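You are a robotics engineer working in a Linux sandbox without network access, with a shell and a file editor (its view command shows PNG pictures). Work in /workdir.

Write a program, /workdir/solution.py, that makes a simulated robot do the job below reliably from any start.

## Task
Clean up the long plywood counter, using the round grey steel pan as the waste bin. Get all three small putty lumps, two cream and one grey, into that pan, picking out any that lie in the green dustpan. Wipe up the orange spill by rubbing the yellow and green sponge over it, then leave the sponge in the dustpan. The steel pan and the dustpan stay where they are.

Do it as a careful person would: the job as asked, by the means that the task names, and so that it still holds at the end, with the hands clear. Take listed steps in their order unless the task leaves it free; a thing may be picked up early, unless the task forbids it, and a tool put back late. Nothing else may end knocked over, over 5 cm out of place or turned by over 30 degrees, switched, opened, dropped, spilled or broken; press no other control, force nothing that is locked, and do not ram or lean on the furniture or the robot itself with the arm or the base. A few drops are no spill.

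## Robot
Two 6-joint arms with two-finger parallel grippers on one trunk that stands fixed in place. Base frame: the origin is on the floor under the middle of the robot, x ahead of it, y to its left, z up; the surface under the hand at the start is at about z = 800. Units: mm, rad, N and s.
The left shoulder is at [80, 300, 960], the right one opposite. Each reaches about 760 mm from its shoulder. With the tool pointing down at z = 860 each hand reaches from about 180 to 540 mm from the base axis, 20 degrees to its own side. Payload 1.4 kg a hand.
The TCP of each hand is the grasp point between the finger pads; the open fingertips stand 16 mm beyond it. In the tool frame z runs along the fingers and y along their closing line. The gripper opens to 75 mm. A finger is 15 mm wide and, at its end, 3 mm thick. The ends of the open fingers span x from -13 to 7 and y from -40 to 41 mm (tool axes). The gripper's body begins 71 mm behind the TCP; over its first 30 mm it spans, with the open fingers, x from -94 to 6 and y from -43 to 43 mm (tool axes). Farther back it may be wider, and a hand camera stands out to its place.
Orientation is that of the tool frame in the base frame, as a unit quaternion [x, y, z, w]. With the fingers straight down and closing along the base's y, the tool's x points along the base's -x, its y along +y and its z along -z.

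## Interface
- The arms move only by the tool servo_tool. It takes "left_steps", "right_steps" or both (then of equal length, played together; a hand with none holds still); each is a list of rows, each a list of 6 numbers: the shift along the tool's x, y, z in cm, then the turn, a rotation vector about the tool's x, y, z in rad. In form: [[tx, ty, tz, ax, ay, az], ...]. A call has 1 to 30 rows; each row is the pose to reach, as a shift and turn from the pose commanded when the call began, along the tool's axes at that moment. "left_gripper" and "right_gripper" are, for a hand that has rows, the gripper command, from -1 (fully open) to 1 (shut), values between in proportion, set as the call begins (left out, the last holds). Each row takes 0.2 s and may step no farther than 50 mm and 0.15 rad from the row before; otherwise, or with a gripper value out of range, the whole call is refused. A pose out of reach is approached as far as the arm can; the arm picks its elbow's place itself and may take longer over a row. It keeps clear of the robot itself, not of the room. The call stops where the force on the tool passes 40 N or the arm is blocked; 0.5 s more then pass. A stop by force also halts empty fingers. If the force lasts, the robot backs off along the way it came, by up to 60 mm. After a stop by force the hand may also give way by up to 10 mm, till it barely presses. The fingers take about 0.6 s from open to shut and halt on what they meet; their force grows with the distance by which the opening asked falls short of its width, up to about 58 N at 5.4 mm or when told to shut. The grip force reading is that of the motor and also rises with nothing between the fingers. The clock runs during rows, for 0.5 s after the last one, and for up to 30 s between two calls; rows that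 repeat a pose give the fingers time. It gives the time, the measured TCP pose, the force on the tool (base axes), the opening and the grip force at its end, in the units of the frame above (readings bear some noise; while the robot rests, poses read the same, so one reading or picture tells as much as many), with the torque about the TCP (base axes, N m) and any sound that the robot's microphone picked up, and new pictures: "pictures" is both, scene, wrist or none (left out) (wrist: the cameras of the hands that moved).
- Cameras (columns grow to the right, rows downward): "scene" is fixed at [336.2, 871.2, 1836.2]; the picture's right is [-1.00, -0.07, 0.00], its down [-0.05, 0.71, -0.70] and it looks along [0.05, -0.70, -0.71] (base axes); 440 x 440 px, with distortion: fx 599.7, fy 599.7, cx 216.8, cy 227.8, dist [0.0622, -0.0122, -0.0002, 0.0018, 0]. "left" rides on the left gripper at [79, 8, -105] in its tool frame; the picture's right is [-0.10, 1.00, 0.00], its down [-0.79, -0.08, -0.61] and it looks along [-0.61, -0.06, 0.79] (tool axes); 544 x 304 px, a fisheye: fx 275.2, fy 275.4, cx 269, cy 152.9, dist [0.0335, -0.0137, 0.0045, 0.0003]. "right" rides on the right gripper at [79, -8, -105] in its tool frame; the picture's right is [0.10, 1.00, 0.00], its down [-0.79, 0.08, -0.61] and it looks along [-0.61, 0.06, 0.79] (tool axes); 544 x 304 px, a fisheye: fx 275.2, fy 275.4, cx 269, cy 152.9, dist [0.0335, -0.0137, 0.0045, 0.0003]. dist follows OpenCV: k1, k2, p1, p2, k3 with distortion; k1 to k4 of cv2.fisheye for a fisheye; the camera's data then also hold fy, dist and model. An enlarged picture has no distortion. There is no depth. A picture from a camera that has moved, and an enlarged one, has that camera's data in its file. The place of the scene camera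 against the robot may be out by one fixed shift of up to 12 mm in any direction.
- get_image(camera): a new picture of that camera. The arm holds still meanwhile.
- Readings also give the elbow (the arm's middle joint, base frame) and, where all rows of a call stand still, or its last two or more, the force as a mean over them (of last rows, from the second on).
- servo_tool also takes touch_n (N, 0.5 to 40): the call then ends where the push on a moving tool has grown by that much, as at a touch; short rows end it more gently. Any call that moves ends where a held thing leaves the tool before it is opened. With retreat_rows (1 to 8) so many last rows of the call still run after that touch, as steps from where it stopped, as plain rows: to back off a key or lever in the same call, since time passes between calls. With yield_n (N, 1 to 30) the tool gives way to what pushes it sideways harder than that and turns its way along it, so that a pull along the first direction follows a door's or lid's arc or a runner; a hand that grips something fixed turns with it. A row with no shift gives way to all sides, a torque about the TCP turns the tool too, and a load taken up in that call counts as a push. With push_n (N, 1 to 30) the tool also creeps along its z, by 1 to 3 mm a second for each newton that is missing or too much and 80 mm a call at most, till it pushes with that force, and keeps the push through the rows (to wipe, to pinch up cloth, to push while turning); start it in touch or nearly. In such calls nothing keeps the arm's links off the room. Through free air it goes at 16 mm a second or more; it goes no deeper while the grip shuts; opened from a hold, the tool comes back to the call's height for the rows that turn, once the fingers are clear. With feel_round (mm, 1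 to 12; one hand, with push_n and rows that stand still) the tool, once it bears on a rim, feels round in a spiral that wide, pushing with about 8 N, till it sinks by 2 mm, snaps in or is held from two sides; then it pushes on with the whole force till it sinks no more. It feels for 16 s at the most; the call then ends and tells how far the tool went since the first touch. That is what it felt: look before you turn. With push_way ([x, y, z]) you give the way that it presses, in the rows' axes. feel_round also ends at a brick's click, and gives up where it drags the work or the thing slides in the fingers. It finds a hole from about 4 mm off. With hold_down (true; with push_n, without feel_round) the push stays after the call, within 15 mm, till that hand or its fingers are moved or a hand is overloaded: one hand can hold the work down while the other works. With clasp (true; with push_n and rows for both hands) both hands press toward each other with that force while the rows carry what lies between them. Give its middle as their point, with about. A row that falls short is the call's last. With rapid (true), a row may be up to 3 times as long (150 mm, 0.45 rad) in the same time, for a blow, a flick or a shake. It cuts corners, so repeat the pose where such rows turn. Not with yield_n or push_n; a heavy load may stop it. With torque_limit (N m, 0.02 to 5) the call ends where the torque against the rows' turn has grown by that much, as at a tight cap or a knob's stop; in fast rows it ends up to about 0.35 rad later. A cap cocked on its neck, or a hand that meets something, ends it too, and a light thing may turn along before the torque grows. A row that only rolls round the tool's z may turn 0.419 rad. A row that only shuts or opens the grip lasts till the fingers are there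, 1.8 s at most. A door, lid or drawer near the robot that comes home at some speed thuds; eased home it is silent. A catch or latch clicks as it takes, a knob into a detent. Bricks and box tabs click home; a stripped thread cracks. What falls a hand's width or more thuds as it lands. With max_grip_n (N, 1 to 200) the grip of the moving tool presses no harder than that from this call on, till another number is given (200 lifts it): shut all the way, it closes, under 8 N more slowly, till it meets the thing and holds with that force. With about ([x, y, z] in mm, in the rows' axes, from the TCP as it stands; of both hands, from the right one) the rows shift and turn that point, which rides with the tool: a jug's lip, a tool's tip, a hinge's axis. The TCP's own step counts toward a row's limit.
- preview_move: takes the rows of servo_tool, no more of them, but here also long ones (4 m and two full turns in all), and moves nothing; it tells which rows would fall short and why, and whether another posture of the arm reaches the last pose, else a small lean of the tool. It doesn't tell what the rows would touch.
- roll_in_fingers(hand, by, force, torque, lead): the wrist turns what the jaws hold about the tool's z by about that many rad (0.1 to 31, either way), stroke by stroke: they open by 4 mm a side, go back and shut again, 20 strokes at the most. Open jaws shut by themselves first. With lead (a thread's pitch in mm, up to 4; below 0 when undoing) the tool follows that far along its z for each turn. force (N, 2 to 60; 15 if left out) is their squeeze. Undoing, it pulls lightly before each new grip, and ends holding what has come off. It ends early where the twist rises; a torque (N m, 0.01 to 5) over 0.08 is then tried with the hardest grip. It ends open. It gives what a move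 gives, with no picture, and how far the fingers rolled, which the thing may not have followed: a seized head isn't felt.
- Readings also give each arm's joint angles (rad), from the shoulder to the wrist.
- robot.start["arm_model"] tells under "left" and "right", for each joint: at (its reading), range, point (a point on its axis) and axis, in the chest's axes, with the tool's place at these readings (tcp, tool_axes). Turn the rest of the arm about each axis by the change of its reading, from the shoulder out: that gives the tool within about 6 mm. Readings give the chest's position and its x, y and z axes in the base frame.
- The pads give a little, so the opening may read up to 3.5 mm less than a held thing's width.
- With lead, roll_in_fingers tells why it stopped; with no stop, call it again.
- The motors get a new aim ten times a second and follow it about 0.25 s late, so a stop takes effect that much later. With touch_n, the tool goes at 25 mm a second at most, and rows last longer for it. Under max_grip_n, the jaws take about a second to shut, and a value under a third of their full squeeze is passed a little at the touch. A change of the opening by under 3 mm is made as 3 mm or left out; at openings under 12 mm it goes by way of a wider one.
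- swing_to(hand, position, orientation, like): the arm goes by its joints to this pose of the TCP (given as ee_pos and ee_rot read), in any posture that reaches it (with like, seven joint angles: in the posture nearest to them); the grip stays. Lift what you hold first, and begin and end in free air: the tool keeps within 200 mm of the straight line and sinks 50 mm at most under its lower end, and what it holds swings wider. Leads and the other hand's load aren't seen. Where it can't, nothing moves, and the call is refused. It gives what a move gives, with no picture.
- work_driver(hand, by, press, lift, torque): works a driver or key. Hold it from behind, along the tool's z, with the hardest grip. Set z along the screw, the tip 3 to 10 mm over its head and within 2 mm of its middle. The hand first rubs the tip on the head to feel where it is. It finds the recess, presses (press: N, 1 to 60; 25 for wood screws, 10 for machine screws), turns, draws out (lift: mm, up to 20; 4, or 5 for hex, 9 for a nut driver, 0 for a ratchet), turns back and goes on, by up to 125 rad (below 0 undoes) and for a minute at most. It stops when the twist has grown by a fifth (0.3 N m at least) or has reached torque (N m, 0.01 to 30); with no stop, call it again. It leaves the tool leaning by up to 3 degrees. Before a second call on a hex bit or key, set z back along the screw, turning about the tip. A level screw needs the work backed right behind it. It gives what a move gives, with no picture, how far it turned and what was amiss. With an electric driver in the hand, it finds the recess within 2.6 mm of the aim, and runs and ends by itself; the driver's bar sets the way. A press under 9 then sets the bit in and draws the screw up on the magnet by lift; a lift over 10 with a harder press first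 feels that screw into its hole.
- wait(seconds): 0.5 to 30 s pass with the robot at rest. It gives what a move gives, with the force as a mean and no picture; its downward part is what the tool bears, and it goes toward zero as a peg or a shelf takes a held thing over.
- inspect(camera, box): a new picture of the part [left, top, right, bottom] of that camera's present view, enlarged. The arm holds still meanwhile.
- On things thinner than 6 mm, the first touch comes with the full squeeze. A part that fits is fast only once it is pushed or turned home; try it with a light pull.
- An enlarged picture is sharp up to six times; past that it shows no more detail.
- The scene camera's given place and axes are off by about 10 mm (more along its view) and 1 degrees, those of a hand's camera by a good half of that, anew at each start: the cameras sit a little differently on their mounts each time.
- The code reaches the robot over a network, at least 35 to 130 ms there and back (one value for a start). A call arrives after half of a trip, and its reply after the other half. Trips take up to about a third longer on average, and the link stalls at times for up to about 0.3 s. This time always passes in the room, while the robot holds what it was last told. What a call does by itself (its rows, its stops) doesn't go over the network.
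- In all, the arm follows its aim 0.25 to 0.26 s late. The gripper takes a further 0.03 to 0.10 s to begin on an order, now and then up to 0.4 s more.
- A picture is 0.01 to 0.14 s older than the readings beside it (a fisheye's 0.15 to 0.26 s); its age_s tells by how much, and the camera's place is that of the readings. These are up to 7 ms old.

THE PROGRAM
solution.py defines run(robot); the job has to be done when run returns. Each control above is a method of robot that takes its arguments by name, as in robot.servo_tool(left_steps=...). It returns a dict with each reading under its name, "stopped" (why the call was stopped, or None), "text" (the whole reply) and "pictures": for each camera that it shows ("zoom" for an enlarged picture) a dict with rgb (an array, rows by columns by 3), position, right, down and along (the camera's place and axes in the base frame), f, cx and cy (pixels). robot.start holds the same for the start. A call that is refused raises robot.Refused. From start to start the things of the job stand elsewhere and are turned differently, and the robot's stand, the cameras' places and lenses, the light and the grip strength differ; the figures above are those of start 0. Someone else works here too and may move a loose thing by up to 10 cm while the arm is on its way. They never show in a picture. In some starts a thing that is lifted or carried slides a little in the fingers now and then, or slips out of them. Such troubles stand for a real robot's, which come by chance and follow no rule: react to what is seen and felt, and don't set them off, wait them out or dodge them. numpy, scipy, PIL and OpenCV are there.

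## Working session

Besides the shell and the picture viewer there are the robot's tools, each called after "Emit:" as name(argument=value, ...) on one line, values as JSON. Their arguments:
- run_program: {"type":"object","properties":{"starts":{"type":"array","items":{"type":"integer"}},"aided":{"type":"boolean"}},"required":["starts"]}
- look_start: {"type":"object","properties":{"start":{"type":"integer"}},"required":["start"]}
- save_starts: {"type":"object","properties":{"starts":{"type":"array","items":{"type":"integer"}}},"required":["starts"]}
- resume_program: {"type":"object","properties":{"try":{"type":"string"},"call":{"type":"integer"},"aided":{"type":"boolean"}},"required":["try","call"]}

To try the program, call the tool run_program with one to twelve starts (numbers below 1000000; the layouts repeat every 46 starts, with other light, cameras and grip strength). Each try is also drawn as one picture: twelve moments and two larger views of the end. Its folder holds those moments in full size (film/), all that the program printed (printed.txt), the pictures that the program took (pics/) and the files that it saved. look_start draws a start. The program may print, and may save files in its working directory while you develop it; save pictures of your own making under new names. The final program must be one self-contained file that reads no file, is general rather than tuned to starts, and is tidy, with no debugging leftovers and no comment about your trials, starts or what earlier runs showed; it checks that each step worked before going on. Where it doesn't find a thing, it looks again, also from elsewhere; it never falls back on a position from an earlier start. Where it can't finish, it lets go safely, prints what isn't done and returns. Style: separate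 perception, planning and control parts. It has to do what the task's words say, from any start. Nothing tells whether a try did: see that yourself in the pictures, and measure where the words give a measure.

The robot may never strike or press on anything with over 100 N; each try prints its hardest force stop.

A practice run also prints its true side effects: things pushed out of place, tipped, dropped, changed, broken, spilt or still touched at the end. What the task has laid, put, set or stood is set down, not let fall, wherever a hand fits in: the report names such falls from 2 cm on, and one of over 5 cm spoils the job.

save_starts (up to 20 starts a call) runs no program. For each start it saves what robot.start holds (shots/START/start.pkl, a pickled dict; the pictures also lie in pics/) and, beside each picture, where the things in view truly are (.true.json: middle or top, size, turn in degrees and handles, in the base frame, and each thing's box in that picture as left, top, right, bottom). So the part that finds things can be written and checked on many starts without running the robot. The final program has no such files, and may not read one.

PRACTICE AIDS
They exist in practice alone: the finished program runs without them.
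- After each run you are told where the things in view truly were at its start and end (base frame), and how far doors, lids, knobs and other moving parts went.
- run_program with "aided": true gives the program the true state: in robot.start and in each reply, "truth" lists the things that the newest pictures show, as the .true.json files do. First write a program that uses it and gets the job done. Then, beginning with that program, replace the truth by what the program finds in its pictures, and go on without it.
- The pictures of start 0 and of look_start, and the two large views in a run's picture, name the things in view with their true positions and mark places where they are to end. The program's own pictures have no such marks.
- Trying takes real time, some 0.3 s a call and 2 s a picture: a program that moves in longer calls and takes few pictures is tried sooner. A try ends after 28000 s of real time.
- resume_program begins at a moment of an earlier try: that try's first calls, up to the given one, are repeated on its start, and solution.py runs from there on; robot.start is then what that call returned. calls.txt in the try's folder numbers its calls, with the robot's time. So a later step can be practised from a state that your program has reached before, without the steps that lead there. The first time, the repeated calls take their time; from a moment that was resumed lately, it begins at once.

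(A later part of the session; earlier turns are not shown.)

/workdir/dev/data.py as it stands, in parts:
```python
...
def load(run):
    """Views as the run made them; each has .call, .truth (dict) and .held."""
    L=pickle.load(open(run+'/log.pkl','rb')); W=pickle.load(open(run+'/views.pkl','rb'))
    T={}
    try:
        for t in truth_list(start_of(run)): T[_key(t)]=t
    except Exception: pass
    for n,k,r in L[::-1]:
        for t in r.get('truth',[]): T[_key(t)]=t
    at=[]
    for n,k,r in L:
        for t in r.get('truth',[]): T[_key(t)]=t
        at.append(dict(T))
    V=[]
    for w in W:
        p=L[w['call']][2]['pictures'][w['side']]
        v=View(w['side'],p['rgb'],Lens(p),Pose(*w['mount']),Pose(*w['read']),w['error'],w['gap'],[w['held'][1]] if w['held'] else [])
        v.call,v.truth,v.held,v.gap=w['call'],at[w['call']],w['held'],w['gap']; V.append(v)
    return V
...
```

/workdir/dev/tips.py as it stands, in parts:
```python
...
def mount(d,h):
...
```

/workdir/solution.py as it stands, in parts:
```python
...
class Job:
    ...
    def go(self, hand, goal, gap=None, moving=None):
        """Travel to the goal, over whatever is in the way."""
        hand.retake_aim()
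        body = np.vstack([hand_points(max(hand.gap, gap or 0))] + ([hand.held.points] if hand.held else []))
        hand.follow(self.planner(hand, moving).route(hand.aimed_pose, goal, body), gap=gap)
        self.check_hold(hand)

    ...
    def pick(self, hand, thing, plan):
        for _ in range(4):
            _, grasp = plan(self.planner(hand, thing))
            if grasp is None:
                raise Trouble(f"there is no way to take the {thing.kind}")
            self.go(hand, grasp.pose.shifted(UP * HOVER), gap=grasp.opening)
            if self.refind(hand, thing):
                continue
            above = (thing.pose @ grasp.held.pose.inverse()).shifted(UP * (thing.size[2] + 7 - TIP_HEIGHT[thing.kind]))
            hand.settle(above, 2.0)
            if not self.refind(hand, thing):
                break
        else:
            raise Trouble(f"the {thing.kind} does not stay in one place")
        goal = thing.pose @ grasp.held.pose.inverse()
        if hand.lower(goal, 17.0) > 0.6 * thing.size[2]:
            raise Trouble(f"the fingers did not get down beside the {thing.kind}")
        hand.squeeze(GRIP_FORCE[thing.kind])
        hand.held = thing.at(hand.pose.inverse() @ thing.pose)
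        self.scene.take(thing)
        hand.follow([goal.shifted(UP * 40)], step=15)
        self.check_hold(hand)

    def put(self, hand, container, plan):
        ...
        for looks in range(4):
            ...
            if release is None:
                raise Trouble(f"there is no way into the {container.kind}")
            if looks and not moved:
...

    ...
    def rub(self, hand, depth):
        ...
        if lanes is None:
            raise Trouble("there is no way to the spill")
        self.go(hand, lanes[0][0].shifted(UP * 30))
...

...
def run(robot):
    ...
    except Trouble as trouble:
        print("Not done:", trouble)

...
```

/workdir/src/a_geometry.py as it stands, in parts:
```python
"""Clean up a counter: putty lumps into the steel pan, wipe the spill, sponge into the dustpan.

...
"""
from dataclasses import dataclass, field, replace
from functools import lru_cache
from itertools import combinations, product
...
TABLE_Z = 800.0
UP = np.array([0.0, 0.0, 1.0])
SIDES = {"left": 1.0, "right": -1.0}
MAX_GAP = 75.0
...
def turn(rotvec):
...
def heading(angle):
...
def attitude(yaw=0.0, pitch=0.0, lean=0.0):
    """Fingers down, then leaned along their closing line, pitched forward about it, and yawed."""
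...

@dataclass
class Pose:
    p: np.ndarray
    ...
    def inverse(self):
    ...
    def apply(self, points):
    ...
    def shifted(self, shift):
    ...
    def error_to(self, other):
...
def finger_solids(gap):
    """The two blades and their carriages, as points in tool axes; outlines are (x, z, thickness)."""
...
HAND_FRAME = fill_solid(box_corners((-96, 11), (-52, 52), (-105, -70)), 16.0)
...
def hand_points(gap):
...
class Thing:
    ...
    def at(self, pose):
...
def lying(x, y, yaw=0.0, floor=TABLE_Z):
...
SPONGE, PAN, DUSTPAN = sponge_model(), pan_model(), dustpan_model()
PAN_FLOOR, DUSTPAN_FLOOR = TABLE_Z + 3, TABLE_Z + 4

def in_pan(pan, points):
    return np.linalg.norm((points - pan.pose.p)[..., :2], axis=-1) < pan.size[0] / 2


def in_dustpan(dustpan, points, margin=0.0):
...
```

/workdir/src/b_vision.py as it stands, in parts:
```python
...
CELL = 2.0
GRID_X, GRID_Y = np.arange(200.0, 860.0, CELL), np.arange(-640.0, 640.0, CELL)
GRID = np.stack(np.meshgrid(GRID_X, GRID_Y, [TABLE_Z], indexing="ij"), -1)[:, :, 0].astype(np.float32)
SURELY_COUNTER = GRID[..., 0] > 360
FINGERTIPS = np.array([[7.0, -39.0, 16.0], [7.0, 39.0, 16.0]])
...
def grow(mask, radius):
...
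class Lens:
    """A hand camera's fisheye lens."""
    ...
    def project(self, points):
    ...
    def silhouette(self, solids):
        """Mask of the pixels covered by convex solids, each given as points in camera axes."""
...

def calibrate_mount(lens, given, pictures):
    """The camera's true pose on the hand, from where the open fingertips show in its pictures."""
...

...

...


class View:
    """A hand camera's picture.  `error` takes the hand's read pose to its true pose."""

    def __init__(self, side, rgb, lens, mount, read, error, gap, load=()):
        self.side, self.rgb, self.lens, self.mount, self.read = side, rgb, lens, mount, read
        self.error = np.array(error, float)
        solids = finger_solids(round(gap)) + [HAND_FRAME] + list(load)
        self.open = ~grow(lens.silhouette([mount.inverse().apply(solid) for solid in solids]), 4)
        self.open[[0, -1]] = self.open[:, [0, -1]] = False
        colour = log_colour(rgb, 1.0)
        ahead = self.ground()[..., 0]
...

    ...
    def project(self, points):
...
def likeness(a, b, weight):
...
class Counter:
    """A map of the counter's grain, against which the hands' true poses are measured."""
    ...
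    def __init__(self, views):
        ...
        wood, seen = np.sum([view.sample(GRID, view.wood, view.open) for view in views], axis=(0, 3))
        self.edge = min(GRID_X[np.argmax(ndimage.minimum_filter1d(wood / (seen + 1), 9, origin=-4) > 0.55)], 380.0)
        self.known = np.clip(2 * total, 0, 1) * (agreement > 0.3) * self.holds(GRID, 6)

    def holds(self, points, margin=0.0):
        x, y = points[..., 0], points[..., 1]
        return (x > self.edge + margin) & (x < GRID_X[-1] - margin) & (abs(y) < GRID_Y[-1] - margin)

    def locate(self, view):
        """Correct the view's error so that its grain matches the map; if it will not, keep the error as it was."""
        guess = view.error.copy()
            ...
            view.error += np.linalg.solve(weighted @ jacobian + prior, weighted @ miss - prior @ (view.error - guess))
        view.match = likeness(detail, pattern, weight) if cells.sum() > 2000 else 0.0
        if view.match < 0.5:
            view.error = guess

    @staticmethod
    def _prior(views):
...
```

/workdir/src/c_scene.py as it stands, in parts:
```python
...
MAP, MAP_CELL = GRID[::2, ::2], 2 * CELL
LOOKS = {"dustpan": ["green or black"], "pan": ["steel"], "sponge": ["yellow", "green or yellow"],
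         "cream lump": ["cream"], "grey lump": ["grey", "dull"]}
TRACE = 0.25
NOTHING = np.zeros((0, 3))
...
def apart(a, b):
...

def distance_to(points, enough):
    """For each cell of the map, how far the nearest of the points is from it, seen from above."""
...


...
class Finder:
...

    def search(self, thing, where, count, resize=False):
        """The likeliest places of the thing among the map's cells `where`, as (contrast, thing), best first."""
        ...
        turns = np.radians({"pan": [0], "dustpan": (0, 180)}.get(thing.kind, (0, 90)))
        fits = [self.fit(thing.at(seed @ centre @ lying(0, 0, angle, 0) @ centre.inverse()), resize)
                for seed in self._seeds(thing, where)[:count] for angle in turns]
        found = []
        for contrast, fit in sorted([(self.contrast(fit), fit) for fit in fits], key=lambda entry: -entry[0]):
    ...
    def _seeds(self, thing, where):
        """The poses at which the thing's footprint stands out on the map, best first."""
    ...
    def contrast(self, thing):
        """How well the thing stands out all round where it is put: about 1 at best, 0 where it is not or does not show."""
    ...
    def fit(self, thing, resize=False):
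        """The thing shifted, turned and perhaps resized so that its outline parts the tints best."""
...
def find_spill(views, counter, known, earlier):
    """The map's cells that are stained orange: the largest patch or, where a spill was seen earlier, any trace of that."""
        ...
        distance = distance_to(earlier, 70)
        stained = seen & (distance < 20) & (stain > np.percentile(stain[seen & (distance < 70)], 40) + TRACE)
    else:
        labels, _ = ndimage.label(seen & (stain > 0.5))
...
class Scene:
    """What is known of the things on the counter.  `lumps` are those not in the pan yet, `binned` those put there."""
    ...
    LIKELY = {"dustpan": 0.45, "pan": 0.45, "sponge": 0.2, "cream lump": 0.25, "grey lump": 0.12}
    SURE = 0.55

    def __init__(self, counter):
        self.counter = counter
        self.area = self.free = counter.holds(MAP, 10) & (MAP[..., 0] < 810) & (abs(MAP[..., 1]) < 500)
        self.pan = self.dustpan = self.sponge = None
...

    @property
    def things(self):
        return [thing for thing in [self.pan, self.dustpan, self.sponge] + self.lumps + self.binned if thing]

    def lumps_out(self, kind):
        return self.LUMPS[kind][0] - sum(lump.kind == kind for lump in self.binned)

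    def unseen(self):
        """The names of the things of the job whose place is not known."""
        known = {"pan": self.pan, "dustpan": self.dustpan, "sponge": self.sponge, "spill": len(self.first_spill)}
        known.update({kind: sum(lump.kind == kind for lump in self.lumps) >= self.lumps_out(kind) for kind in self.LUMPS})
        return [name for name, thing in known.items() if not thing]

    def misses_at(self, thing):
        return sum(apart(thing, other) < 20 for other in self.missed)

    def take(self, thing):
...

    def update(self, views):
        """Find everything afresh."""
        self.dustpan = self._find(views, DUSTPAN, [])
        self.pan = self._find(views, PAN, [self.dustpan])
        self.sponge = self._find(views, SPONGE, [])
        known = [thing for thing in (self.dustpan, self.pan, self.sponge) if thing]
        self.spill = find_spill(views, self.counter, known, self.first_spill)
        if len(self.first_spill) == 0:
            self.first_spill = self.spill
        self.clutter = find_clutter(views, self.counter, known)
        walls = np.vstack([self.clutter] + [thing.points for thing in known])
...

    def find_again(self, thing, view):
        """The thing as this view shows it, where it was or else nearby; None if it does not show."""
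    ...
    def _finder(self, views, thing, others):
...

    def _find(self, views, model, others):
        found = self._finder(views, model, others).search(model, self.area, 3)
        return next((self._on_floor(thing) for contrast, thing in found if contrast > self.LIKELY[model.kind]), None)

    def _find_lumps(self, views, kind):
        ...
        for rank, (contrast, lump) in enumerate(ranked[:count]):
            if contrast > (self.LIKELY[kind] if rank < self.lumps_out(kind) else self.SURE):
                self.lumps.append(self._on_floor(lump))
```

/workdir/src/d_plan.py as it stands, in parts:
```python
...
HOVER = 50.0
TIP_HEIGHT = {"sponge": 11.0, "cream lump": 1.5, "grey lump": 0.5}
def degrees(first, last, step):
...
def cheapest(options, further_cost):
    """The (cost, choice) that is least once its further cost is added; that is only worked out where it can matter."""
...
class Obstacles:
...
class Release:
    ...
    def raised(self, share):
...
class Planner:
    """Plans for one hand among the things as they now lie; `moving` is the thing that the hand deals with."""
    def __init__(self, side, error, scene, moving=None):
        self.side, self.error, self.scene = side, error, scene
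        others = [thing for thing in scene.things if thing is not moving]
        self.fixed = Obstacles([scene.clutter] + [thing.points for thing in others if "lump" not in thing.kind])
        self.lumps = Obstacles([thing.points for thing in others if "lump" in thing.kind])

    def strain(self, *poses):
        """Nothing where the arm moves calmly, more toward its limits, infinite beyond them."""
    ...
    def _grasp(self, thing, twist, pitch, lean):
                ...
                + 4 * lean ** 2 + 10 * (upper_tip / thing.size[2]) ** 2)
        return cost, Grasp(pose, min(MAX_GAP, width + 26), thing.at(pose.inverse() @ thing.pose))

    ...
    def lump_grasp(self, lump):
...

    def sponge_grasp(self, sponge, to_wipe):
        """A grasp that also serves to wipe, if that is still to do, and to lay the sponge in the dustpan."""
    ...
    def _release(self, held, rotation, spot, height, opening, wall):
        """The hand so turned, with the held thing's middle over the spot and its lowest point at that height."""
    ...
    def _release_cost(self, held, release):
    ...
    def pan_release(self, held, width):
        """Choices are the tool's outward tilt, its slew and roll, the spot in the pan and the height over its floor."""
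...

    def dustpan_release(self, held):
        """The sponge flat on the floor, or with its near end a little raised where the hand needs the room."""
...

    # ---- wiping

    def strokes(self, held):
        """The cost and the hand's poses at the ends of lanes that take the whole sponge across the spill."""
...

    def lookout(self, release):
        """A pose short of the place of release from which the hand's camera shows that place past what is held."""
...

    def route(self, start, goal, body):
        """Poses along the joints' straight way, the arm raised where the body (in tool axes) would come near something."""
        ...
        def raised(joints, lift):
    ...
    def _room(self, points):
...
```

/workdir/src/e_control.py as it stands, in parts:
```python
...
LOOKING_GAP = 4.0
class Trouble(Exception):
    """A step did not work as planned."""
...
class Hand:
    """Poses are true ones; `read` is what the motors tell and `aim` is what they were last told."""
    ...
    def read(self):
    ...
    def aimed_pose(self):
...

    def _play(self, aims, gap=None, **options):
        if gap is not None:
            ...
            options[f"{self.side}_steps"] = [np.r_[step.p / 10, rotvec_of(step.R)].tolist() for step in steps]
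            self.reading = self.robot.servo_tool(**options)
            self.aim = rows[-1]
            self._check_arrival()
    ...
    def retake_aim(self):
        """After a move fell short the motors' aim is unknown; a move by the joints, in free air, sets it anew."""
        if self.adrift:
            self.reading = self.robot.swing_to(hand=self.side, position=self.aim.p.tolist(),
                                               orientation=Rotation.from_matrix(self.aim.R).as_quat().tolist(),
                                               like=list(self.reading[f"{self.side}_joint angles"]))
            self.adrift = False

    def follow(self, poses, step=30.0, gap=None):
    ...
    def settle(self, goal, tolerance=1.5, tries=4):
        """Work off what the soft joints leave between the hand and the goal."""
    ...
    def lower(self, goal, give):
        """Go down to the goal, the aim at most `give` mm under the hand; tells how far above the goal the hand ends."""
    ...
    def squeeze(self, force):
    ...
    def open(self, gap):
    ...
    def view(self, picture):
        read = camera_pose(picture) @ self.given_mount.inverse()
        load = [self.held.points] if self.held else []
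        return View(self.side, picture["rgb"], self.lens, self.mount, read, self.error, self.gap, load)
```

```bash
cd /workdir && python3 - <<'E'
import re
def sub(f,a,b,n=1):
    s=open(f).read(); assert s.count(a)>=1,(f,a); open(f,'w').write(s.replace(a,b) if n==0 else s.replace(a,b,n))

# ---- geometry
f='src/a_geometry.py'
sub(f,"from dataclasses import dataclass, field, replace\n","from contextlib import suppress\nfrom dataclasses import dataclass, field, replace\n")
sub(f,"@dataclass\nclass Thing:","@dataclass(eq=False)\nclass Thing:")
sub(f,'''def in_pan(pan, points):
    return np.linalg.norm((points - pan.pose.p)[..., :2], axis=-1) < pan.size[0] / 2''',
'''def in_pan(pan, points, margin=0.0):
    return np.linalg.norm((points - pan.pose.p)[..., :2], axis=-1) < pan.size[0] / 2 - margin''')

# ---- vision
f='src/b_vision.py'
sub(f,'''class View:
    """A hand camera's picture.  `error` takes the hand's read pose to its true pose."""

    def __init__(self, side, rgb, lens, mount, read, error, gap, load=()):
        self.side, self.rgb, self.lens, self.mount, self.read = side, rgb, lens, mount, read
        self.error = np.array(error, float)
        solids = finger_solids(round(gap)) + [HAND_FRAME] + list(load)
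        self.open = ~grow(lens.silhouette([mount.inverse().apply(solid) for solid in solids]), 4)
        self.open[[0, -1]] = self.open[:, [0, -1]] = False
''','''class Eye:
    """A hand's camera; `open` are the pixels that the fingers and their load (solids in tool axes) leave free."""

    def __init__(self, lens, mount, gap, load=()):
        self.lens, self.mount = lens, mount
        solids = finger_solids(round(gap)) + [HAND_FRAME] + list(load)
        self.open = ~grow(lens.silhouette([mount.inverse().apply(solid) for solid in solids]), 4)
        self.open[[0, -1]] = self.open[:, [0, -1]] = False

    def shows(self, hand, points):
        """The share of the points that show with the hand at this pose."""
        pixels = self.lens.project((hand @ self.mount).inverse().apply(points))
        columns, rows = np.clip(pixels, 0, np.subtract(self.lens.shape[::-1], 1)).astype(int).T
        return self.open[rows, columns].mean()


class View:
    """A hand camera's picture.  `error` takes the hand's read pose to its true pose."""

    def __init__(self, side, rgb, eye, read, error):
        self.side, self.read, self.error = side, read, np.array(error, float)
        self.lens, self.mount, self.open = eye.lens, eye.mount, eye.open
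''')
sub(f,'''        self.edge = min(GRID_X[np.argmax(ndimage.minimum_filter1d(wood / (seen + 1), 9, origin=-4) > 0.55)], 380.0)
''','''        wooden = GRID_X[ndimage.binary_opening(wood > 0.55 * (seen + 1), np.ones(9))]
        self.front, self.back = wooden.min(initial=380.0), wooden.max(initial=780.0)
''')
sub(f,"return (x > self.edge + margin) & (x < GRID_X[-1] - margin) &","return (x > self.front + margin) & (x < self.back - margin) &")
sub(f,"np.arange(200.0, 860.0, CELL)","np.arange(200.0, 900.0, CELL)")
sub(f,"SURELY_COUNTER = GRID[..., 0] > 360","SURELY_COUNTER = (GRID[..., 0] > 360) & (GRID[..., 0] < 840)")
sub(f,'''    def locate(self, view):
        """Correct the view's error so that its grain matches the map; if it will not, keep the error as it was."""''',
'''    def locate(self, view):
        """Correct the view's error so that its grain matches the map; tells how well.  If poorly, the error is kept."""''')
sub(f,'''        view.match = likeness(detail, pattern, weight) if cells.sum() > 2000 else 0.0
        if view.match < 0.5:
            view.error = guess
''','''        match = likeness(detail, pattern, weight) if cells.sum() > 2000 else 0.0
        if match < 0.5:
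            view.error = guess
        return match
''')

# ---- scene
f='src/c_scene.py'
sub(f,'''        stained = seen & (distance < 20) & (stain > np.percentile(stain[seen & (distance < 70)], 40) + TRACE)
''','''        around = seen & (distance < 70)
        excess = stain - (np.percentile(stain[around], 40) if around.any() else 0)
        stained = around & (excess > np.where(distance < 20, TRACE, 0.5))
''')
sub(f,'''    SURE = 0.55
''','''    SURE = {"cream lump": 0.4, "grey lump": 0.45}
''')
sub(f,"else self.SURE):","else self.SURE[kind]):")
sub(f,"counter.holds(MAP, 10) & (MAP[..., 0] < 810) & (abs(MAP[..., 1]) < 500)","counter.holds(MAP, 10) & (MAP[..., 0] < counter.back - 30) & (abs(MAP[..., 1]) < 500)")
sub(f,'''    def update(self, views):
        """Find everything afresh."""
        self.dustpan = self._find(views, DUSTPAN, [])
        self.pan = self._find(views, PAN, [self.dustpan])
        self.sponge = self._find(views, SPONGE, [])
        known = [thing for thing in (self.dustpan, self.pan, self.sponge) if thing]
        self.spill = find_spill(views, self.counter, known, self.first_spill)
        if len(self.first_spill) == 0:
            self.first_spill = self.spill
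        self.clutter''','''    def lay(self, thing):
        """Note a thing that has left the fingers."""
        if thing.kind == "sponge":
            self.sponge = thing
        elif self.pan and in_pan(self.pan, thing.middle, 15):
            self.binned.append(thing)

    def update(self, views):
        """Find everything afresh."""
        self.dustpan = self._find(views, DUSTPAN, self.dustpan, [])
        self.pan = self._find(views, PAN, self.pan, [self.dustpan])
        self.sponge = self._find(views, SPONGE, self.sponge, [])
        known = [thing for thing in (self.dustpan, self.pan, self.sponge) if thing]
        self.update_spill(views)
        self.clutter''')
sub(f,'''    def find_again(self, thing, view):''','''    def update_spill(self, views):
        known = [thing for thing in (self.dustpan, self.pan, self.sponge) if thing]
        self.spill = find_spill(views, self.counter, known, self.first_spill)
        if len(self.first_spill) == 0:
            self.first_spill = self.spill

    def find_again(self, thing, view):''')
sub(f,'''    def _find(self, views, model, others):
        found = self._finder(views, model, others).search(model, self.area, 3)
''','''    def _find(self, views, model, before, others):
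        where = self.area & self.counter.holds(MAP, model.size[1] / 3)
        hints = [lying(*before.pose.p[:2], before.yaw)] if before else []
        found = self._finder(views, model, others).search(model, where, 3, hints=hints)
''')
sub(f,"def search(self, thing, where, count, resize=False):","def search(self, thing, where, count, resize=False, hints=()):")
sub(f,'''        fits = [self.fit(thing.at(seed @ centre @ lying(0, 0, angle, 0) @ centre.inverse()), resize)
                for seed in self._seeds(thing, where)[:count] for angle in turns]
''','''        seeds = [seed @ centre @ lying(0, 0, angle, 0) @ centre.inverse() for seed in self._seeds(thing, where)[:count] for angle in turns]
        fits = [self.fit(thing.at(seed), resize) for seed in seeds + list(hints)]
''')

# ---- planning
f='src/d_plan.py'
sub(f,"min(MAX_GAP, width + 26)","min(MAX_GAP, width + 34)")
s=open(f).read()
a=s.index("    def dustpan_release(self, held):"); b=s.index("    # ---- wiping")
s=s[:a]+'''    def _flat_release(self, held, spots, opening, wall):
        """The thing flat on one of the (cost, spot)s, or with its near end a little raised where the hand needs the room."""
        options = []
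        for yaw, tilt, (cost, spot) in product(degrees(0, 345, 15), degrees(0, 20, 5), spots):
            flat = turn(UP * yaw) @ held.pose.R.T
            rotation = flat @ turn([0, tilt * np.sign(flat[2, 0]), 0])
            options.append((20 * tilt ** 2 + cost, self._release(held, rotation, spot, spot[2], opening, wall)))
        return cheapest(options, lambda release: self._release_cost(held, release))

    def dustpan_release(self, held):
        dustpan = self.scene.dustpan
        spots = [((ahead / 30) ** 2, dustpan.pose.apply(np.array([ahead, 0, DUSTPAN_FLOOR - TABLE_Z]))) for ahead in (0, 15, 30)]
        return self._flat_release(held, spots, MAX_GAP, dustpan.size[2])

    def counter_release(self, held, width):
        """A bare place on the counter, as near as may be to where both hands reach."""
        scene, spots = self.scene, MAP[::10, ::10].reshape(-1, 3).astype(float)
        taken = np.vstack([scene.clutter, scene.spill] + [thing.pose.apply(part) for thing in scene.things for part in thing.solids + [thing.shell]])
        room = cKDTree(taken[:, :2]).query(spots[:, :2])[0]
        spots = spots[scene.counter.holds(spots, 60) & (room > held.size[0] / 2 + 40)]
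        costs = np.linalg.norm(spots - [450, 0, TABLE_Z], axis=1) / 100
        return self._flat_release(held, [(costs[i], spots[i]) for i in np.argsort(costs)[:40:4]], width + 30, 40)

'''+s[b:]
a=s.index("    def lookout(self, release):"); b=s.index("    def route(self")
s=s[:a]+'''    def lookouts(self, near, points, eye, body):
        """Poses round `near`, well apart and the best first, from which the eye shows the points past the fingers."""
        ahead = heading(np.arctan2(*(near.R[:, 2] - near.R[:, 0])[1::-1]))
        upright = np.cross(near.R[:, 2], -UP)
        options = []
        for back, aside, rise, share in product((-40, 0, 50, 100), (-160, -110, 0, 110, 160), (0, 40), (0, 0.5)):
            shift = np.cross(UP, ahead) * aside - ahead * back + UP * rise
            pose = Pose(near.p + shift, turn(upright * share) @ near.R)
            cost = 10 * (1 - eye.shows(pose, points)) + np.linalg.norm(shift) / 150 + rise / 80 + self.strain(pose)
            if cost < np.inf and self.scene.counter.holds(pose.p, 40) and self._room(pose.apply(body)) > 20:
                options.append((cost, pose))
        poses = []
        for _, pose in sorted(options, key=lambda option: option[0]):
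            if all(np.linalg.norm(pose.p - other.p) > 90 for other in poses):
                poses.append(pose)
        return poses or [near]

'''+s[b:]
open(f,'w').write(s)

# ---- control
f='src/e_control.py'
sub(f,'''    def _play(self, aims''','''    @property
    def eye(self):
        return Eye(self.lens, self.mount, self.gap, [self.held.points] if self.held else [])

    def body(self, gap=0.0):
        """Points that fill the hand, opened at least so wide, and what it holds, in tool axes."""
        return np.vstack([hand_points(max(self.gap, gap))] + ([self.held.points] if self.held else []))

    def _call(self, control, **options):
        try:
            self.reading = control(**options)
        except self.robot.Refused as refusal:
            raise Trouble(f"the {self.side} arm refused a move: {refusal}") from refusal

    def _play(self, aims''')
sub(f,"            self.reading = self.robot.servo_tool(**options)\n","            self._call(self.robot.servo_tool, **options)\n")
sub(f,'''            self.reading = self.robot.swing_to(hand=self.side, position=self.aim.p.tolist(),
                                               orientation=Rotation.from_matrix(self.aim.R).as_quat().tolist(),
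                                               like=list(self.reading[f"{self.side}_joint angles"]))
            self.adrift = False
''','''            with suppress(Trouble):
                self._call(self.robot.swing_to, hand=self.side, position=self.aim.p.tolist(),
                           orientation=Rotation.from_matrix(self.aim.R).as_quat().tolist(),
                           like=list(self.reading[f"{self.side}_joint angles"]))
                self.adrift = False
''')
sub(f,'''        load = [self.held.points] if self.held else []
        return View(self.side, picture["rgb"], self.lens, self.mount, read, self.error, self.gap, load)''',
'''        return View(self.side, picture["rgb"], self.eye, read, self.error)''')
E
cat > src/f_job.py <<'E'


# =====================================================================================
# The job
# =====================================================================================

# Where the left hand looks from, as (x, y, z, yaw, pitch); the right hand's places are their mirror images.
VIEWPOINTS = np.array([(270, 330, 1000, 0, -4), (460, 360, 990, 0, 14), (460, 260, 990, -65, 5),
                       (460, 120, 990, -15, 18), (390, 150, 1000, 55, 0), (270, 130, 1000, 0, -4)])
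OTHER_VIEWPOINTS = VIEWPOINTS + [45, -70, -15, 12, 6]
REST = (270, 380, 1000, 0, 0)
GRIP_FORCE = {"sponge": 16.0, "cream lump": 22.0, "grey lump": 22.0}
RUB_DEPTHS = (11.0, 16.0, 20.0)


def station(side, x, y, z, yaw, pitch):
    return Pose([x, y * SIDES[side], z], attitude(np.radians(yaw) * SIDES[side], np.radians(pitch)))


class Job:
    def __init__(self, robot):
        self.robot = robot
        self.hands = [Hand(robot, side) for side in SIDES]
        self.scene = None

    # ---- moving and looking

    def planner(self, hand, moving=None):
        return Planner(hand.side, hand.error, self.scene, moving)

    def go(self, hand, goal, gap=None):
        """Travel to the goal, over whatever is in the way."""
        hand.retake_aim()
        hand.follow(self.planner(hand).route(hand.aimed_pose, goal, hand.body(gap or 0)), gap=gap)
        self.check_hold(hand)

    def rest(self, hand):
        goal = station(hand.side, *REST)
        if np.linalg.norm(hand.aimed_pose.p - goal.p) > 20:
            self.go(hand, goal)

    def look(self, hand):
        view = hand.view(hand.picture())
        if self.scene:
            self.scene.counter.locate(view)
            hand.error = view.error.copy()
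        return view

    def tour(self, viewpoints):
        views = []
        for hand in self.hands:
            for viewpoint in viewpoints:
                self.go(hand, station(hand.side, *viewpoint), gap=LOOKING_GAP)
                views.append(self.look(hand))
            self.rest(hand)
        return views

    def get_bearings(self):
        """Calibrate the cameras and map the counter; gives the views taken for that."""
        views = []
        for hand in self.hands:
            hand.follow([hand.pose.shifted(UP * 100)])
            picture = hand.picture()
            pictures = [self.robot.start["pictures"][hand.side], picture]
            hand.mount = calibrate_mount(hand.lens, hand.given_mount, pictures) or hand.mount
            views.append(hand.view(picture))
        views += self.tour(VIEWPOINTS)
        self.scene = Scene(Counter(views))
        for hand in self.hands:
            hand.error = [view for view in views if view.side == hand.side][-1].error.copy()
        return views

    def survey(self, views):
        """Find all things in the views; where one does not show, look again from elsewhere."""
        self.scene.update(views)
        if self.scene.unseen():
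            self.scene.update(views + self.tour(OTHER_VIEWPOINTS))

    def lookouts(self, hand, near, points):
        return self.planner(hand).lookouts(near, points, hand.eye, hand.body())

    def refind(self, hand, thing):
        """Look at the thing again and note where it is now; tells whether it shows."""
        seen = self.scene.find_again(thing, self.look(hand))
        if seen:
            thing.pose = seen.pose
        return seen is not None

    # ---- taking and letting go

    def check_hold(self, hand):
        if hand.held and hand.gap < 3:
            lost, hand.held = hand.load, None
            self.scene.lay(lost)
            raise Trouble(f"the {lost.kind} is no longer in the fingers")

    def hand_for(self, thing, cost_of):
        """The hand that has it easier, with the other one out of its way."""
        chosen = min(self.hands, key=lambda hand: cost_of(self.planner(hand, thing)))
        for hand in self.hands:
            if hand is not chosen:
                self.rest(hand)
        return chosen

    def line_up(self, hand, thing, plan):
        """Bring the open fingers just over the thing, following it if it has moved; gives the grasp."""
        for _ in range(5):
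            planned = thing.at(thing.pose)
            _, grasp = plan(self.planner(hand, thing))
            if grasp is None:
                raise Trouble(f"there is no way to take the {thing.kind}")
            self.go(hand, grasp.pose.shifted(UP * HOVER), gap=grasp.opening)
            for _ in range(2):
                if not self.refind(hand, thing):
                    raise Trouble(f"the {thing.kind} does not show where it was")
                if has_moved(planned, thing):
                    break
                goal = grasp.pose.shifted(thing.pose.p - planned.pose.p)
                hand.settle(goal.shifted(UP * (thing.size[2] + 7 - TIP_HEIGHT[thing.kind])), 2.0)
            else:
                return replace(grasp, pose=goal)
        raise Trouble(f"the {thing.kind} does not stay in one place")

    def pick(self, hand, thing, plan):
        self.scene.missed.append(thing)
        grasp = self.line_up(hand, thing, plan)
        if hand.lower(grasp.pose, 17.0) > 0.6 * thing.size[2]:
            raise Trouble(f"the fingers did not get down beside the {thing.kind}")
        hand.squeeze(GRIP_FORCE[thing.kind])
        if hand.gap < 0.4 * thing.size[1]:
            hand.open(grasp.opening)
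            raise Trouble(f"the fingers missed the {thing.kind}")
        self.scene.missed.pop()
        self.scene.take(thing)
        hand.held = thing.at(hand.pose.inverse() @ thing.pose)
        hand.follow([grasp.pose.shifted(UP * 40)], step=15)
        self.check_hold(hand)

    def set_down(self, hand, release):
        for share in (0.9, 0.5):
            hand.settle(release.raised(share), 2.5, 3)
        if hand.lower(release.pose, 12.0) > 30:
            raise Trouble(f"something is in the way under the {hand.held.kind}")
        self.check_hold(hand)
        self.scene.lay(hand.load)
        hand.open(release.opening)
        hand.follow([release.raised(0.3).shifted(UP * 8), release.raised(1.3)], step=15)

    def put(self, hand, container, plan):
        """Look for the container from close by, then set the held thing down in it."""
        def release():
            _, choice = plan(self.planner(hand))
            if choice is None:
                raise Trouble(f"there is no way into the {container.kind}")
            return choice

        for _ in range(3):
            planned = container.at(container.pose)
            for lookout in self.lookouts(hand, release().raised(1.2), container.points)[:3]:
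                self.go(hand, lookout)
                if self.refind(hand, container):
                    break
            else:
                raise Trouble(f"the {container.kind} does not show where it was")
            if not has_moved(planned, container):
                break
        chosen = release()
        self.go(hand, chosen.raised(1.15))
        self.look(hand)
        self.set_down(hand, chosen)

    def clear_hands(self):
        """Lift the hands, lay what they hold on a bare place and bring them to rest."""
        for hand in self.hands:
            if hand.pose.p[2] < TABLE_Z + 100:
                with suppress(Trouble):
                    hand.follow([hand.pose.shifted(UP * 55)], step=15)
            with suppress(Trouble):
                self.check_hold(hand)
            if hand.held:
                self.set_aside(hand)
            self.rest(hand)

    def set_aside(self, hand):
        _, release = self.planner(hand).counter_release(hand.held, hand.gap)
        if release is None:
            raise Trouble(f"there is no bare place for the {hand.held.kind}")
        self.go(hand, release.raised(1.15))
        self.look(hand)
        self.set_down(hand, release)

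    # ---- the steps

    def bin_lumps(self):
        scene = self.scene
        for lump in sorted(scene.lumps, key=lambda lump: (scene.misses_at(lump), lump.size[0])):
            hand = self.hand_for(lump, lambda planner: planner.binning_cost(lump))
            self.pick(hand, lump, lambda planner: planner.lump_grasp(lump))
            self.put(hand, scene.pan, lambda planner: planner.pan_release(hand.held, hand.gap))

    def rub(self, hand, depth):
        """Rub the sponge to and fro over the spill, then look at what is left of it."""
        _, lanes = self.planner(hand).strokes(hand.held)
        if lanes is None:
            raise Trouble("there is no way to the spill")
        self.go(hand, lanes[0][0].shifted(UP * 30))
        self.look(hand)
        for ends in lanes:
            start, end = (pose.shifted(-UP * depth) for pose in ends)
            hand.follow([start], step=12)
            for _ in range(2):
                hand.follow([end, start, end, start], step=25)
                self.check_hold(hand)
        hand.follow([ends[0].shifted(UP * 40)], step=15)
        views, spill = [], self.scene.first_spill
        for lookout in self.lookouts(hand, Pose(spill.mean(0) + UP * 70, hand.pose.R), spill)[:2]:
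            self.go(hand, lookout)
            views.append(self.look(hand))
        self.scene.update_spill(views)

    def use_sponge(self, to_wipe):
        scene, sponge = self.scene, self.scene.sponge
        if not (sponge and scene.dustpan) or (to_wipe and len(scene.spill) == 0):
            return
        hand = self.hand_for(sponge, lambda planner: planner.sponge_grasp(sponge, to_wipe)[0])
        self.pick(hand, sponge, lambda planner: planner.sponge_grasp(sponge, to_wipe))
        for depth in RUB_DEPTHS:
            if to_wipe and len(scene.spill):
                self.rub(hand, depth)
        self.put(hand, scene.dustpan, lambda planner: planner.dustpan_release(hand.held))

    def undone(self):
        """The steps that the last survey shows to be open, in the task's order."""
        scene = self.scene
        done = {"putty lumps into the pan": scene.lumps_binned(), "wiping up the spill": scene.spill_gone(),
                "sponge into the dustpan": scene.sponge_stowed()}
        return [name for name in STEPS if not done[name]]

    def do(self):
        self.survey(self.get_bearings())
        tries = {name: count for name, (_, count) in STEPS.items()}
        while name := next((name for name in self.undone() if tries[name]), None):
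            tries[name] -= 1
            try:
                STEPS[name][0](self)
            except Trouble as trouble:
                print(f"Trouble with {name}: {trouble}")
            self.clear_hands()
            self.survey(self.tour(VIEWPOINTS))


STEPS = {"putty lumps into the pan": (Job.bin_lumps, 7),
         "wiping up the spill": (lambda job: job.use_sponge(True), 4),
         "sponge into the dustpan": (lambda job: job.use_sponge(False), 4)}


def run(robot):
    job = Job(robot)
    try:
        job.do()
    except Trouble as trouble:
        print("Given up:", trouble)
    undone = job.undone() if job.scene else list(STEPS)
    print("Not done: " + "; ".join(undone) if undone else "Done.")
E
python3 - <<'E'
def sub(f,a,b,n=1):
    s=open(f).read(); assert s.count(a)>=1,(f,a); open(f,'w').write(s.replace(a,b,n))
f='/workdir/src/e_control.py'
sub(f,'''    @property
    def eye(self):''','''    @property
    def load(self):
        """The held thing where it now is."""
        return self.held.at(self.pose @ self.held.pose)

    @property
    def eye(self):''')
f='/workdir/src/c_scene.py'
sub(f,'''def distance_to(points''','''def has_moved(before, now):
    """Whether a plan made for the thing as it lay before no longer fits it."""
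    return apart(before, now) > 12 or abs(np.sin(now.yaw - before.yaw)) * now.size[0] > 14


def distance_to(points''')
sub(f,'''    def misses_at(self''','''    def lumps_binned(self):
        return not self.lumps and all(self.lumps_out(kind) <= 0 for kind in self.LUMPS)

    def spill_gone(self):
        return len(self.first_spill) > 0 and len(self.spill) == 0

    def sponge_stowed(self):
        return bool(self.sponge and self.dustpan and in_dustpan(self.dustpan, self.sponge.pose.p, 35))

    def misses_at(self''')
f='/workdir/src/d_plan.py'
sub(f,'''        others = [thing for thing in scene.things if thing is not moving]
        self.fixed = Obstacles([scene.clutter] + [thing.points for thing in others if "lump" not in thing.kind])
''','''        others = [thing for thing in scene.things if thing is not moving] if scene else []
        self.fixed = Obstacles([scene.clutter if scene else NOTHING] + [thing.points for thing in others if "lump" not in thing.kind])
''')
sub(f,'''    def sponge_grasp(self''','''    def binning_cost(self, lump):
        """A lump that this hand can take but not bin can still be laid where the other hand reaches it."""
        cost, grasp = self.lump_grasp(lump)
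        return cost + min(60.0, self.pan_release(grasp.held, lump.size[1])[0]) if grasp else cost

    def sponge_grasp(self''')
E
cat > dev/logtail.py <<'E'

import pickle as _pickle, sys as _sys, time as _time
np.set_printoptions(precision=1,suppress=True,linewidth=200)
_TXT=[]; _VIEWS=[]; _R=[]
def _say(*a): _TXT.append(' '.join(map(str,a)))
class _Logged:
    def __init__(s,r):
        s.r=r; s.start=r.start; s.Refused=r.Refused; s.log=[('start',{},r.start)]; _R.append(s)
    def __getattr__(s,name):
        f=getattr(s.r,name)
        def g(**k):
            if '_before' in globals(): _before(s,name,k)
            r=f(**k); s.log.append((name,k,r))
            if r.get('stopped'): _say('STOP',len(s.log)-1,r['stopped'])
            if 'out of reach' in r.get('text',''): _say('SHORT',len(s.log)-1)
            if 'sound' in r.get('text','') : _say('SOUND',[l for l in r['text'].split('\n') if 'sound' in l])
            return r
        return g
def _wrap(cls,name,after):
    f=getattr(cls,name)
    def g(s,*a,**k):
        n=len(_R[0].log); r=None
        try: r=f(s,*a,**k); return r
        finally: after(s,a,r,len(_R[0].log)-n)
    setattr(cls,name,g)
def _th(t): return t and f"{t.kind[:4]}{t.size[0]:.0f}({t.pose.p[0]:.0f},{t.pose.p[1]:.0f},{np.degrees(t.yaw):.0f})"
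def _st(h): return f"#{len(h.robot.log)-1} t{h.reading['t']:.0f} {h.side[0]} {h.pose.p} lag {h.aim.p-h.read.p} gap {h.gap}"
_wrap(Hand,'settle',lambda h,a,r,n:_say('  settle',n,_st(h),'miss',h.pose.error_to(a[0])[:3]))
_wrap(Hand,'lower',lambda h,a,r,n:_say('  lower',n,_st(h),'miss',h.pose.error_to(a[0])[:3]))
_wrap(Hand,'follow',lambda h,a,r,n:_say('follow',_st(h),'miss',h.pose.error_to(a[0][-1])[:3]))
_wrap(Hand,'squeeze',lambda h,a,r,n:_say('SQUEEZE',_st(h),h.reading[h.side+'_gripper_force']))
_wrap(Hand,'open',lambda h,a,r,n:_say('OPEN',_st(h)))
_wrap(Hand,'view',lambda h,a,r,n:_VIEWS.append((len(h.robot.log)-1,r,h.gap,h.held and (h.held.kind,h.held.points))))
_wrap(Counter,'locate',lambda c,a,r,n:_say(f'  look #{len(_R[0].log)-1} {r:.2f}',a[0].error[:3],np.degrees(a[0].error[3:])))
_wrap(Finder,'search',lambda f,a,r,n:_say(f'  SEARCH {len(f.views)}',*[f'{c:.2f} {_th(t)}' for c,t in (r or [])[:4]]))
_wrap(Scene,'update',lambda s,a,r,n:_say(f'SCENE #{len(_R[0].log)-1}',*map(_th,[s.dustpan,s.pan,s.sponge]+s.lumps),'binned',len(s.binned),'spill',len(s.spill),'clutter',len(s.clutter),s.unseen()))
_wrap(Scene,'update_spill',lambda s,a,r,n:_say(f'SPILL #{len(_R[0].log)-1}',len(s.spill),s.spill.mean(0)[:2] if len(s.spill) else ''))
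_wrap(Scene,'find_again',lambda s,a,r,n:_say(f'AGAIN #{len(_R[0].log)-1}',_th(a[0]),'->',_th(r),r and f'{s._finder([a[1]],a[0],[s.pan,s.sponge]+s.lumps).contrast(r):.2f}'))
_print=print
def print(*a): _say('PRINT',*a); _print(*a)
def _slim(): return [dict(call=n,side=v.side,read=(v.read.p,v.read.R),mount=(v.mount.p,v.mount.R),error=v.error,gap=g,held=held) for n,v,g,held in _VIEWS if v]
_run=run
def run(robot):
    r=_Logged(robot)
    try: _run(r)
    except Exception as e:
        import traceback; _say(traceback.format_exc()); print('CRASH',repr(e))
    finally:
        _pickle.dump(r.log,open('log.pkl','wb')); _pickle.dump(_slim(),open('views.pkl','wb')); open('trace.txt','w').write('\n'.join(_TXT)+'\n')
E
python3 - <<'E'
f='/workdir/dev/data.py'; s=open(f).read()
s=s.replace("v=View(w['side'],p['rgb'],Lens(p),Pose(*w['mount']),Pose(*w['read']),w['error'],w['gap'],[w['held'][1]] if w['held'] else [])",
"lens=LENS.setdefault(w['side'],None) or Lens(p); LENS[w['side']]=lens\n        v=View(w['side'],p['rgb'],Eye(lens,Pose(*w['mount']),w['gap'],[w['held'][1]] if w['held'] else []),Pose(*w['read']),w['error']); v.rgb=p['rgb']")
s=s.replace("    V=[]\n    for w in W:","    V=[]; LENS={}\n    for w in W:")
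open(f,'w').write(s)
E
rm -f runs/*/counter.pkl dev/ba*.pkl; dev/build.sh log; python3 -m pyflakes solution.py 2>&1 | head
```

```text
1534 solution.py
python3.13: No module named pyflakes
```

Emit:
run_program(starts=[101,102])

```text
start 101: the program ran to its end; ended at 712 s after 352 calls; force stops 0; side effects: none; picture: runs/015_start101/film.png
truly, at the start (base frame, mm): putty lump middle [449.0, -269.0, 818.0], turned -91.0 degrees; drip pan middle [558.0, 48.0, 825.0], turned -88.0 degrees; putty lump middle [450.0, 212.0, 810.0], turned -75.0 degrees; putty lump middle [340.0, 157.0, 807.0], turned -1.0 degrees; sponge middle [364.0, -63.0, 816.0]; dustpan middle [411.0, -269.0, 832.0], turned -1.0 degrees; disc sander switch middle [376.0, 530.0, 871.0], slid to -0.0 (shut 0.0, open 12.0); disc sander middle [373.0, 536.0, 856.0], turned -58.0 degrees; masonry bit middle [670.0, 199.0, 805.0], turned -82.0 degrees
truly, at the end (base frame, mm): putty lump middle [583.0, 58.0, 818.0], turned -161.0 degrees; drip pan middle [558.0, 48.0, 825.0], turned -88.0 degrees; sponge middle [452.0, -251.0, 820.0]; dustpan middle [411.0, -269.0, 832.0], turned -1.0 degrees; disc sander switch middle [376.0, 530.0, 871.0], slid to -0.0 (shut 0.0, open 12.0); disc sander middle [373.0, 536.0, 856.0], turned -58.0 degrees
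truly, parts that move: disc sander switch slides from 0 (shut) to 12 (open) mm: -0 at the start, -0 to -0 on the way, -0 at the end
Done.

start 102: the program ran to its end; ended at 710 s after 353 calls; force stops 0; side effects: none; picture: runs/015_start102/film.png
truly, at the start (base frame, mm): putty lump middle [500.0, -220.0, 818.0], turned -90.0 degrees; drip pan middle [628.0, 93.0, 825.0], turned -83.0 degrees; putty lump middle [608.0, 233.0, 810.0], turned 63.0 degrees; putty lump middle [540.0, 265.0, 807.0], turned -29.0 degrees; sponge middle [385.0, -23.0, 816.0]; dustpan middle [462.0, -220.0, 832.0], turned 0.0 degrees; disc sander switch middle [426.0, 580.0, 871.0], slid to -0.0 (shut 0.0, open 12.0); disc sander middle [423.0, 586.0, 856.0], turned -58.0 degrees; masonry bit middle [720.0, 249.0, 805.0], turned -82.0 degrees
truly, at the end (base frame, mm): putty lump middle [606.0, 78.0, 824.0], turned 2.0 degrees; drip pan middle [628.0, 93.0, 825.0], turned -83.0 degrees; putty lump middle [657.0, 99.0, 814.0], turned -18.0 degrees; putty lump middle [629.0, 89.0, 811.0], turned -35.0 degrees; sponge middle [512.0, -234.0, 820.0]; dustpan middle [462.0, -220.0, 832.0], turned 0.0 degrees; disc sander switch middle [426.0, 580.0, 871.0], slid to -0.0 (shut 0.0, open 12.0); disc sander middle [423.0, 586.0, 856.0], turned -58.0 degrees
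truly, parts that move: disc sander switch slides from 0 (shut) to 12 (open) mm: -0 at the start, -0 to -0 on the way, -0 at the end
Trouble with putty lumps into the pan: the pan does not show where it was
Done.
```

```bash
cd /workdir && grep -E "SCENE|SPILL|AGAIN|SEARCH|PRINT|STOP|SHORT|SQUEEZE|OPEN|SOUND|lower" runs/015_start102/trace.txt | cut -c1-190
```

```text
  SEARCH 14 0.89 dust219(502,-222,0) 0.09 dust219(689,122,-42)
  SEARCH 14 0.95 pan138(625,91,0)
  SEARCH 14 0.86 spon90(384,-26,72) 0.01 spon90(463,-131,-179) -0.00 spon90(507,-299,-172)
SPILL #44 324 [411.7 106.5]
  SEARCH 14 0.97 crea66(500,-222,88) 0.86 crea48(604,230,64) 0.16 crea42(764,-404,-90) 0.15 crea40(793,464,115)
  SEARCH 14 0.88 grey36(536,262,151) 0.30 grey36(390,174,98) 0.15 grey36(390,268,-88) 0.07 grey36(608,-142,68)
SCENE #44 dust219(502,-222,0) pan138(625,91,0) spon90(384,-26,72) crea66(500,-222,88) crea48(604,230,64) grey36(536,262,151) binned 0 spill 324 clutter 5752 []
AGAIN #47 grey36(536,262,151) -> grey36(536,264,151) 0.84
AGAIN #53 grey36(536,264,151) -> grey36(534,266,150) 0.93
  lower 3 #59 t112 l [532.1 267.2 819. ] lag [-1.6  0.3 -6.2] gap 54.0 miss [-0.  -0.4 -1.1]
SQUEEZE #60 t114 l [532.2 266.8 819. ] lag [-1.7  0.7 -6.2] gap 17.8 20.6
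AGAIN #64 pan138(625,91,0) -> pan138(626,90,0) 0.83
  lower 4 #75 t136 l [620.5  91.3 827.2] lag [ 2.9  1.2 -5.4] gap 17.8 miss [ 0.5  0.8 -1. ]
OPEN #76 t138 l [621.9  92.2 827.2] lag [ 1.5  0.3 -5.4] gap 31.4
AGAIN #80 crea48(604,230,64) -> crea48(604,229,63) 0.88
AGAIN #84 crea48(604,229,63) -> crea48(604,228,63) 0.81
  lower 4 #90 t163 l [603.  225.3 825.9] lag [ -5.4   1.1 -17.4] gap 60.7 miss [-1.2  0.6 -4.2]
SQUEEZE #91 t166 l [602.2 226.4 822.6] lag [ -4.6  -0.  -14.1] gap 25.5 20.0
AGAIN #95 pan138(626,90,0) -> pan138(624,94,0) 0.80
  lower 5 #106 t199 l [637.7  98.3 842.1] lag [ -0.1   0.3 -11.5] gap 25.5 miss [  1.   -0.3 -13.5]
OPEN #107 t200 l [638.5  97.9 838.2] lag [-0.9  0.7 -7.6] gap 39.6
AGAIN #112 crea66(500,-222,88) -> crea66(501,-222,92) 0.83
AGAIN #116 crea66(501,-222,92) -> crea66(499,-222,88) 0.79
  lower 4 #124 t232 r [ 498.7 -222.7  821.9] lag [-1.4 -0.6 -7.7] gap 69.9 miss [ 0.3  0.2 -0.4]
SQUEEZE #125 t234 r [ 499.4 -222.5  821.8] lag [-2.1 -0.8 -7.6] gap 37.4 19.6
  SEARCH 1 0.22 pan138(652,160,0)
AGAIN #129 pan138(624,94,0) -> None None
AGAIN #132 pan138(624,94,0) -> pan138(638,110,0) 0.51
  SEARCH 1 0.19 pan138(666,151,0)
AGAIN #135 pan138(638,110,0) -> None None
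  SEARCH 1 0.18 pan138(653,184,0)
AGAIN #138 pan138(638,110,0) -> None None
  SEARCH 1 0.22 pan138(648,117,0)
AGAIN #141 pan138(638,110,0) -> None None
PRINT Trouble with putty lumps into the pan: the pan does not show where it was
  lower 4 #153 t285 r [520.9   2.9 827.1] lag [  0.1  -3.1 -12. ] gap 37.4 miss [-1.7 -1.9 -7.4]
OPEN #154 t286 r [519.8   2.1 822.1] lag [ 1.2 -2.3 -7. ] gap 67.0
  SEARCH 12 0.92 dust219(501,-220,0) 0.12 dust219(683,128,-35)
  SEARCH 12 0.88 pan138(625,92,0)
  SEARCH 12 0.86 spon90(384,-25,72) 0.00 spon90(510,-286,75) -0.00 spon90(511,-155,-79)
SPILL #195 399 [412. 106.]
  SEARCH 12 0.79 crea64(530,6,148) 0.15 crea40(766,-406,-91) 0.15 crea40(792,466,-63) 0.11 crea57(336,-464,-140)
  SEARCH 12 0.29 grey36(391,170,-118) 0.19 grey36(391,232,101) 0.10 grey36(608,-308,70) 0.05 grey36(608,-142,56)
SCENE #195 dust219(501,-220,0) pan138(625,92,0) spon90(384,-25,72) crea64(530,6,148) binned 2 spill 399 clutter 6007 []
AGAIN #198 crea64(530,6,148) -> crea64(532,4,155) 0.72
AGAIN #203 crea64(532,4,155) -> crea64(532,1,157) 0.62
  lower 4 #209 t411 l [527.6   3.4 820.9] lag [-1.2  1.  -8.4] gap 69.6 miss [ 0.1 -0.4 -1. ]
SQUEEZE #210 t414 l [528.3   1.9 820.2] lag [-1.9  2.5 -7.7] gap 37.0 20.5
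AGAIN #214 pan138(625,92,0) -> pan138(626,90,0) 0.80
  lower 3 #222 t439 l [627.6  87.9 844.2] lag [  0.7   0.7 -11.9] gap 37.0 miss [ -0.9   0.6 -16.5]
OPEN #223 t440 l [627.8  87.8 842.4] lag [  0.5   0.8 -10.1] gap 51.1
  SEARCH 12 0.92 dust219(502,-222,0) 0.10 dust219(683,128,-35)
  SEARCH 12 0.85 pan138(625,92,0)
  SEARCH 12 0.85 spon90(385,-25,-108) 0.00 spon90(518,-184,95)
SPILL #263 401 [412.1 105.9]
  SEARCH 12 0.16 crea40(766,-406,88) 0.15 crea40(792,465,120) 0.14 crea40(717,367,-53) 0.11 crea56(336,-468,-148)
  SEARCH 12 0.28 grey36(390,174,98) 0.19 grey36(391,232,106) 0.09 grey36(608,-299,83) 0.07 grey36(607,-138,66)
SCENE #263 dust219(502,-222,0) pan138(625,92,0) spon90(385,-25,-108) binned 3 spill 401 clutter 6028 []
AGAIN #266 spon90(385,-25,-108) -> spon90(383,-33,-107) 0.90
AGAIN #269 spon90(383,-33,-107) -> spon90(383,-34,-108) 0.87
  lower 3 #273 t547 r [383.9 -37.4 828.8] lag [-1.3 -1.3 -6.2] gap 75.1 miss [-1.6  0.2 -0.4]
SQUEEZE #274 t551 r [383.7 -36.6 827.5] lag [-1.1 -2.1 -4.9] gap 35.5 9.4
SPILL #294 0 
AGAIN #297 dust219(502,-222,0) -> dust219(510,-236,2) 0.73
AGAIN #300 dust219(510,-236,2) -> dust219(508,-232,0) 0.69
  lower 7 #312 t630 r [ 510.6 -234.6  834.9] lag [ -4.5   4.5 -11.9] gap 27.0 miss [-1.4  0.3 -3.4]
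OPEN #313 t632 r [ 507.8 -233.6  827.2] lag [-1.7  3.5 -4.2] gap 75.1
  SEARCH 12 0.90 dust219(500,-222,-0) 0.11 dust219(683,128,-35)
  SEARCH 12 0.86 pan138(626,92,0)
  SEARCH 12 0.44 spon90(511,-235,-91)
SPILL #353 0 
  SEARCH 12 0.16 crea40(718,370,140) 0.15 crea40(765,-404,82) 0.14 crea40(793,465,106) 0.11 crea58(336,-464,36)
  SEARCH 12 0.18 grey36(392,232,-79) 0.10 grey36(391,264,93) 0.08 grey36(608,-134,63) 0.06 grey36(608,-300,89)
SCENE #353 dust219(500,-222,-0) pan138(626,92,0) spon90(511,-235,-91) binned 3 spill 0 clutter 5768 []
PRINT Done.
```

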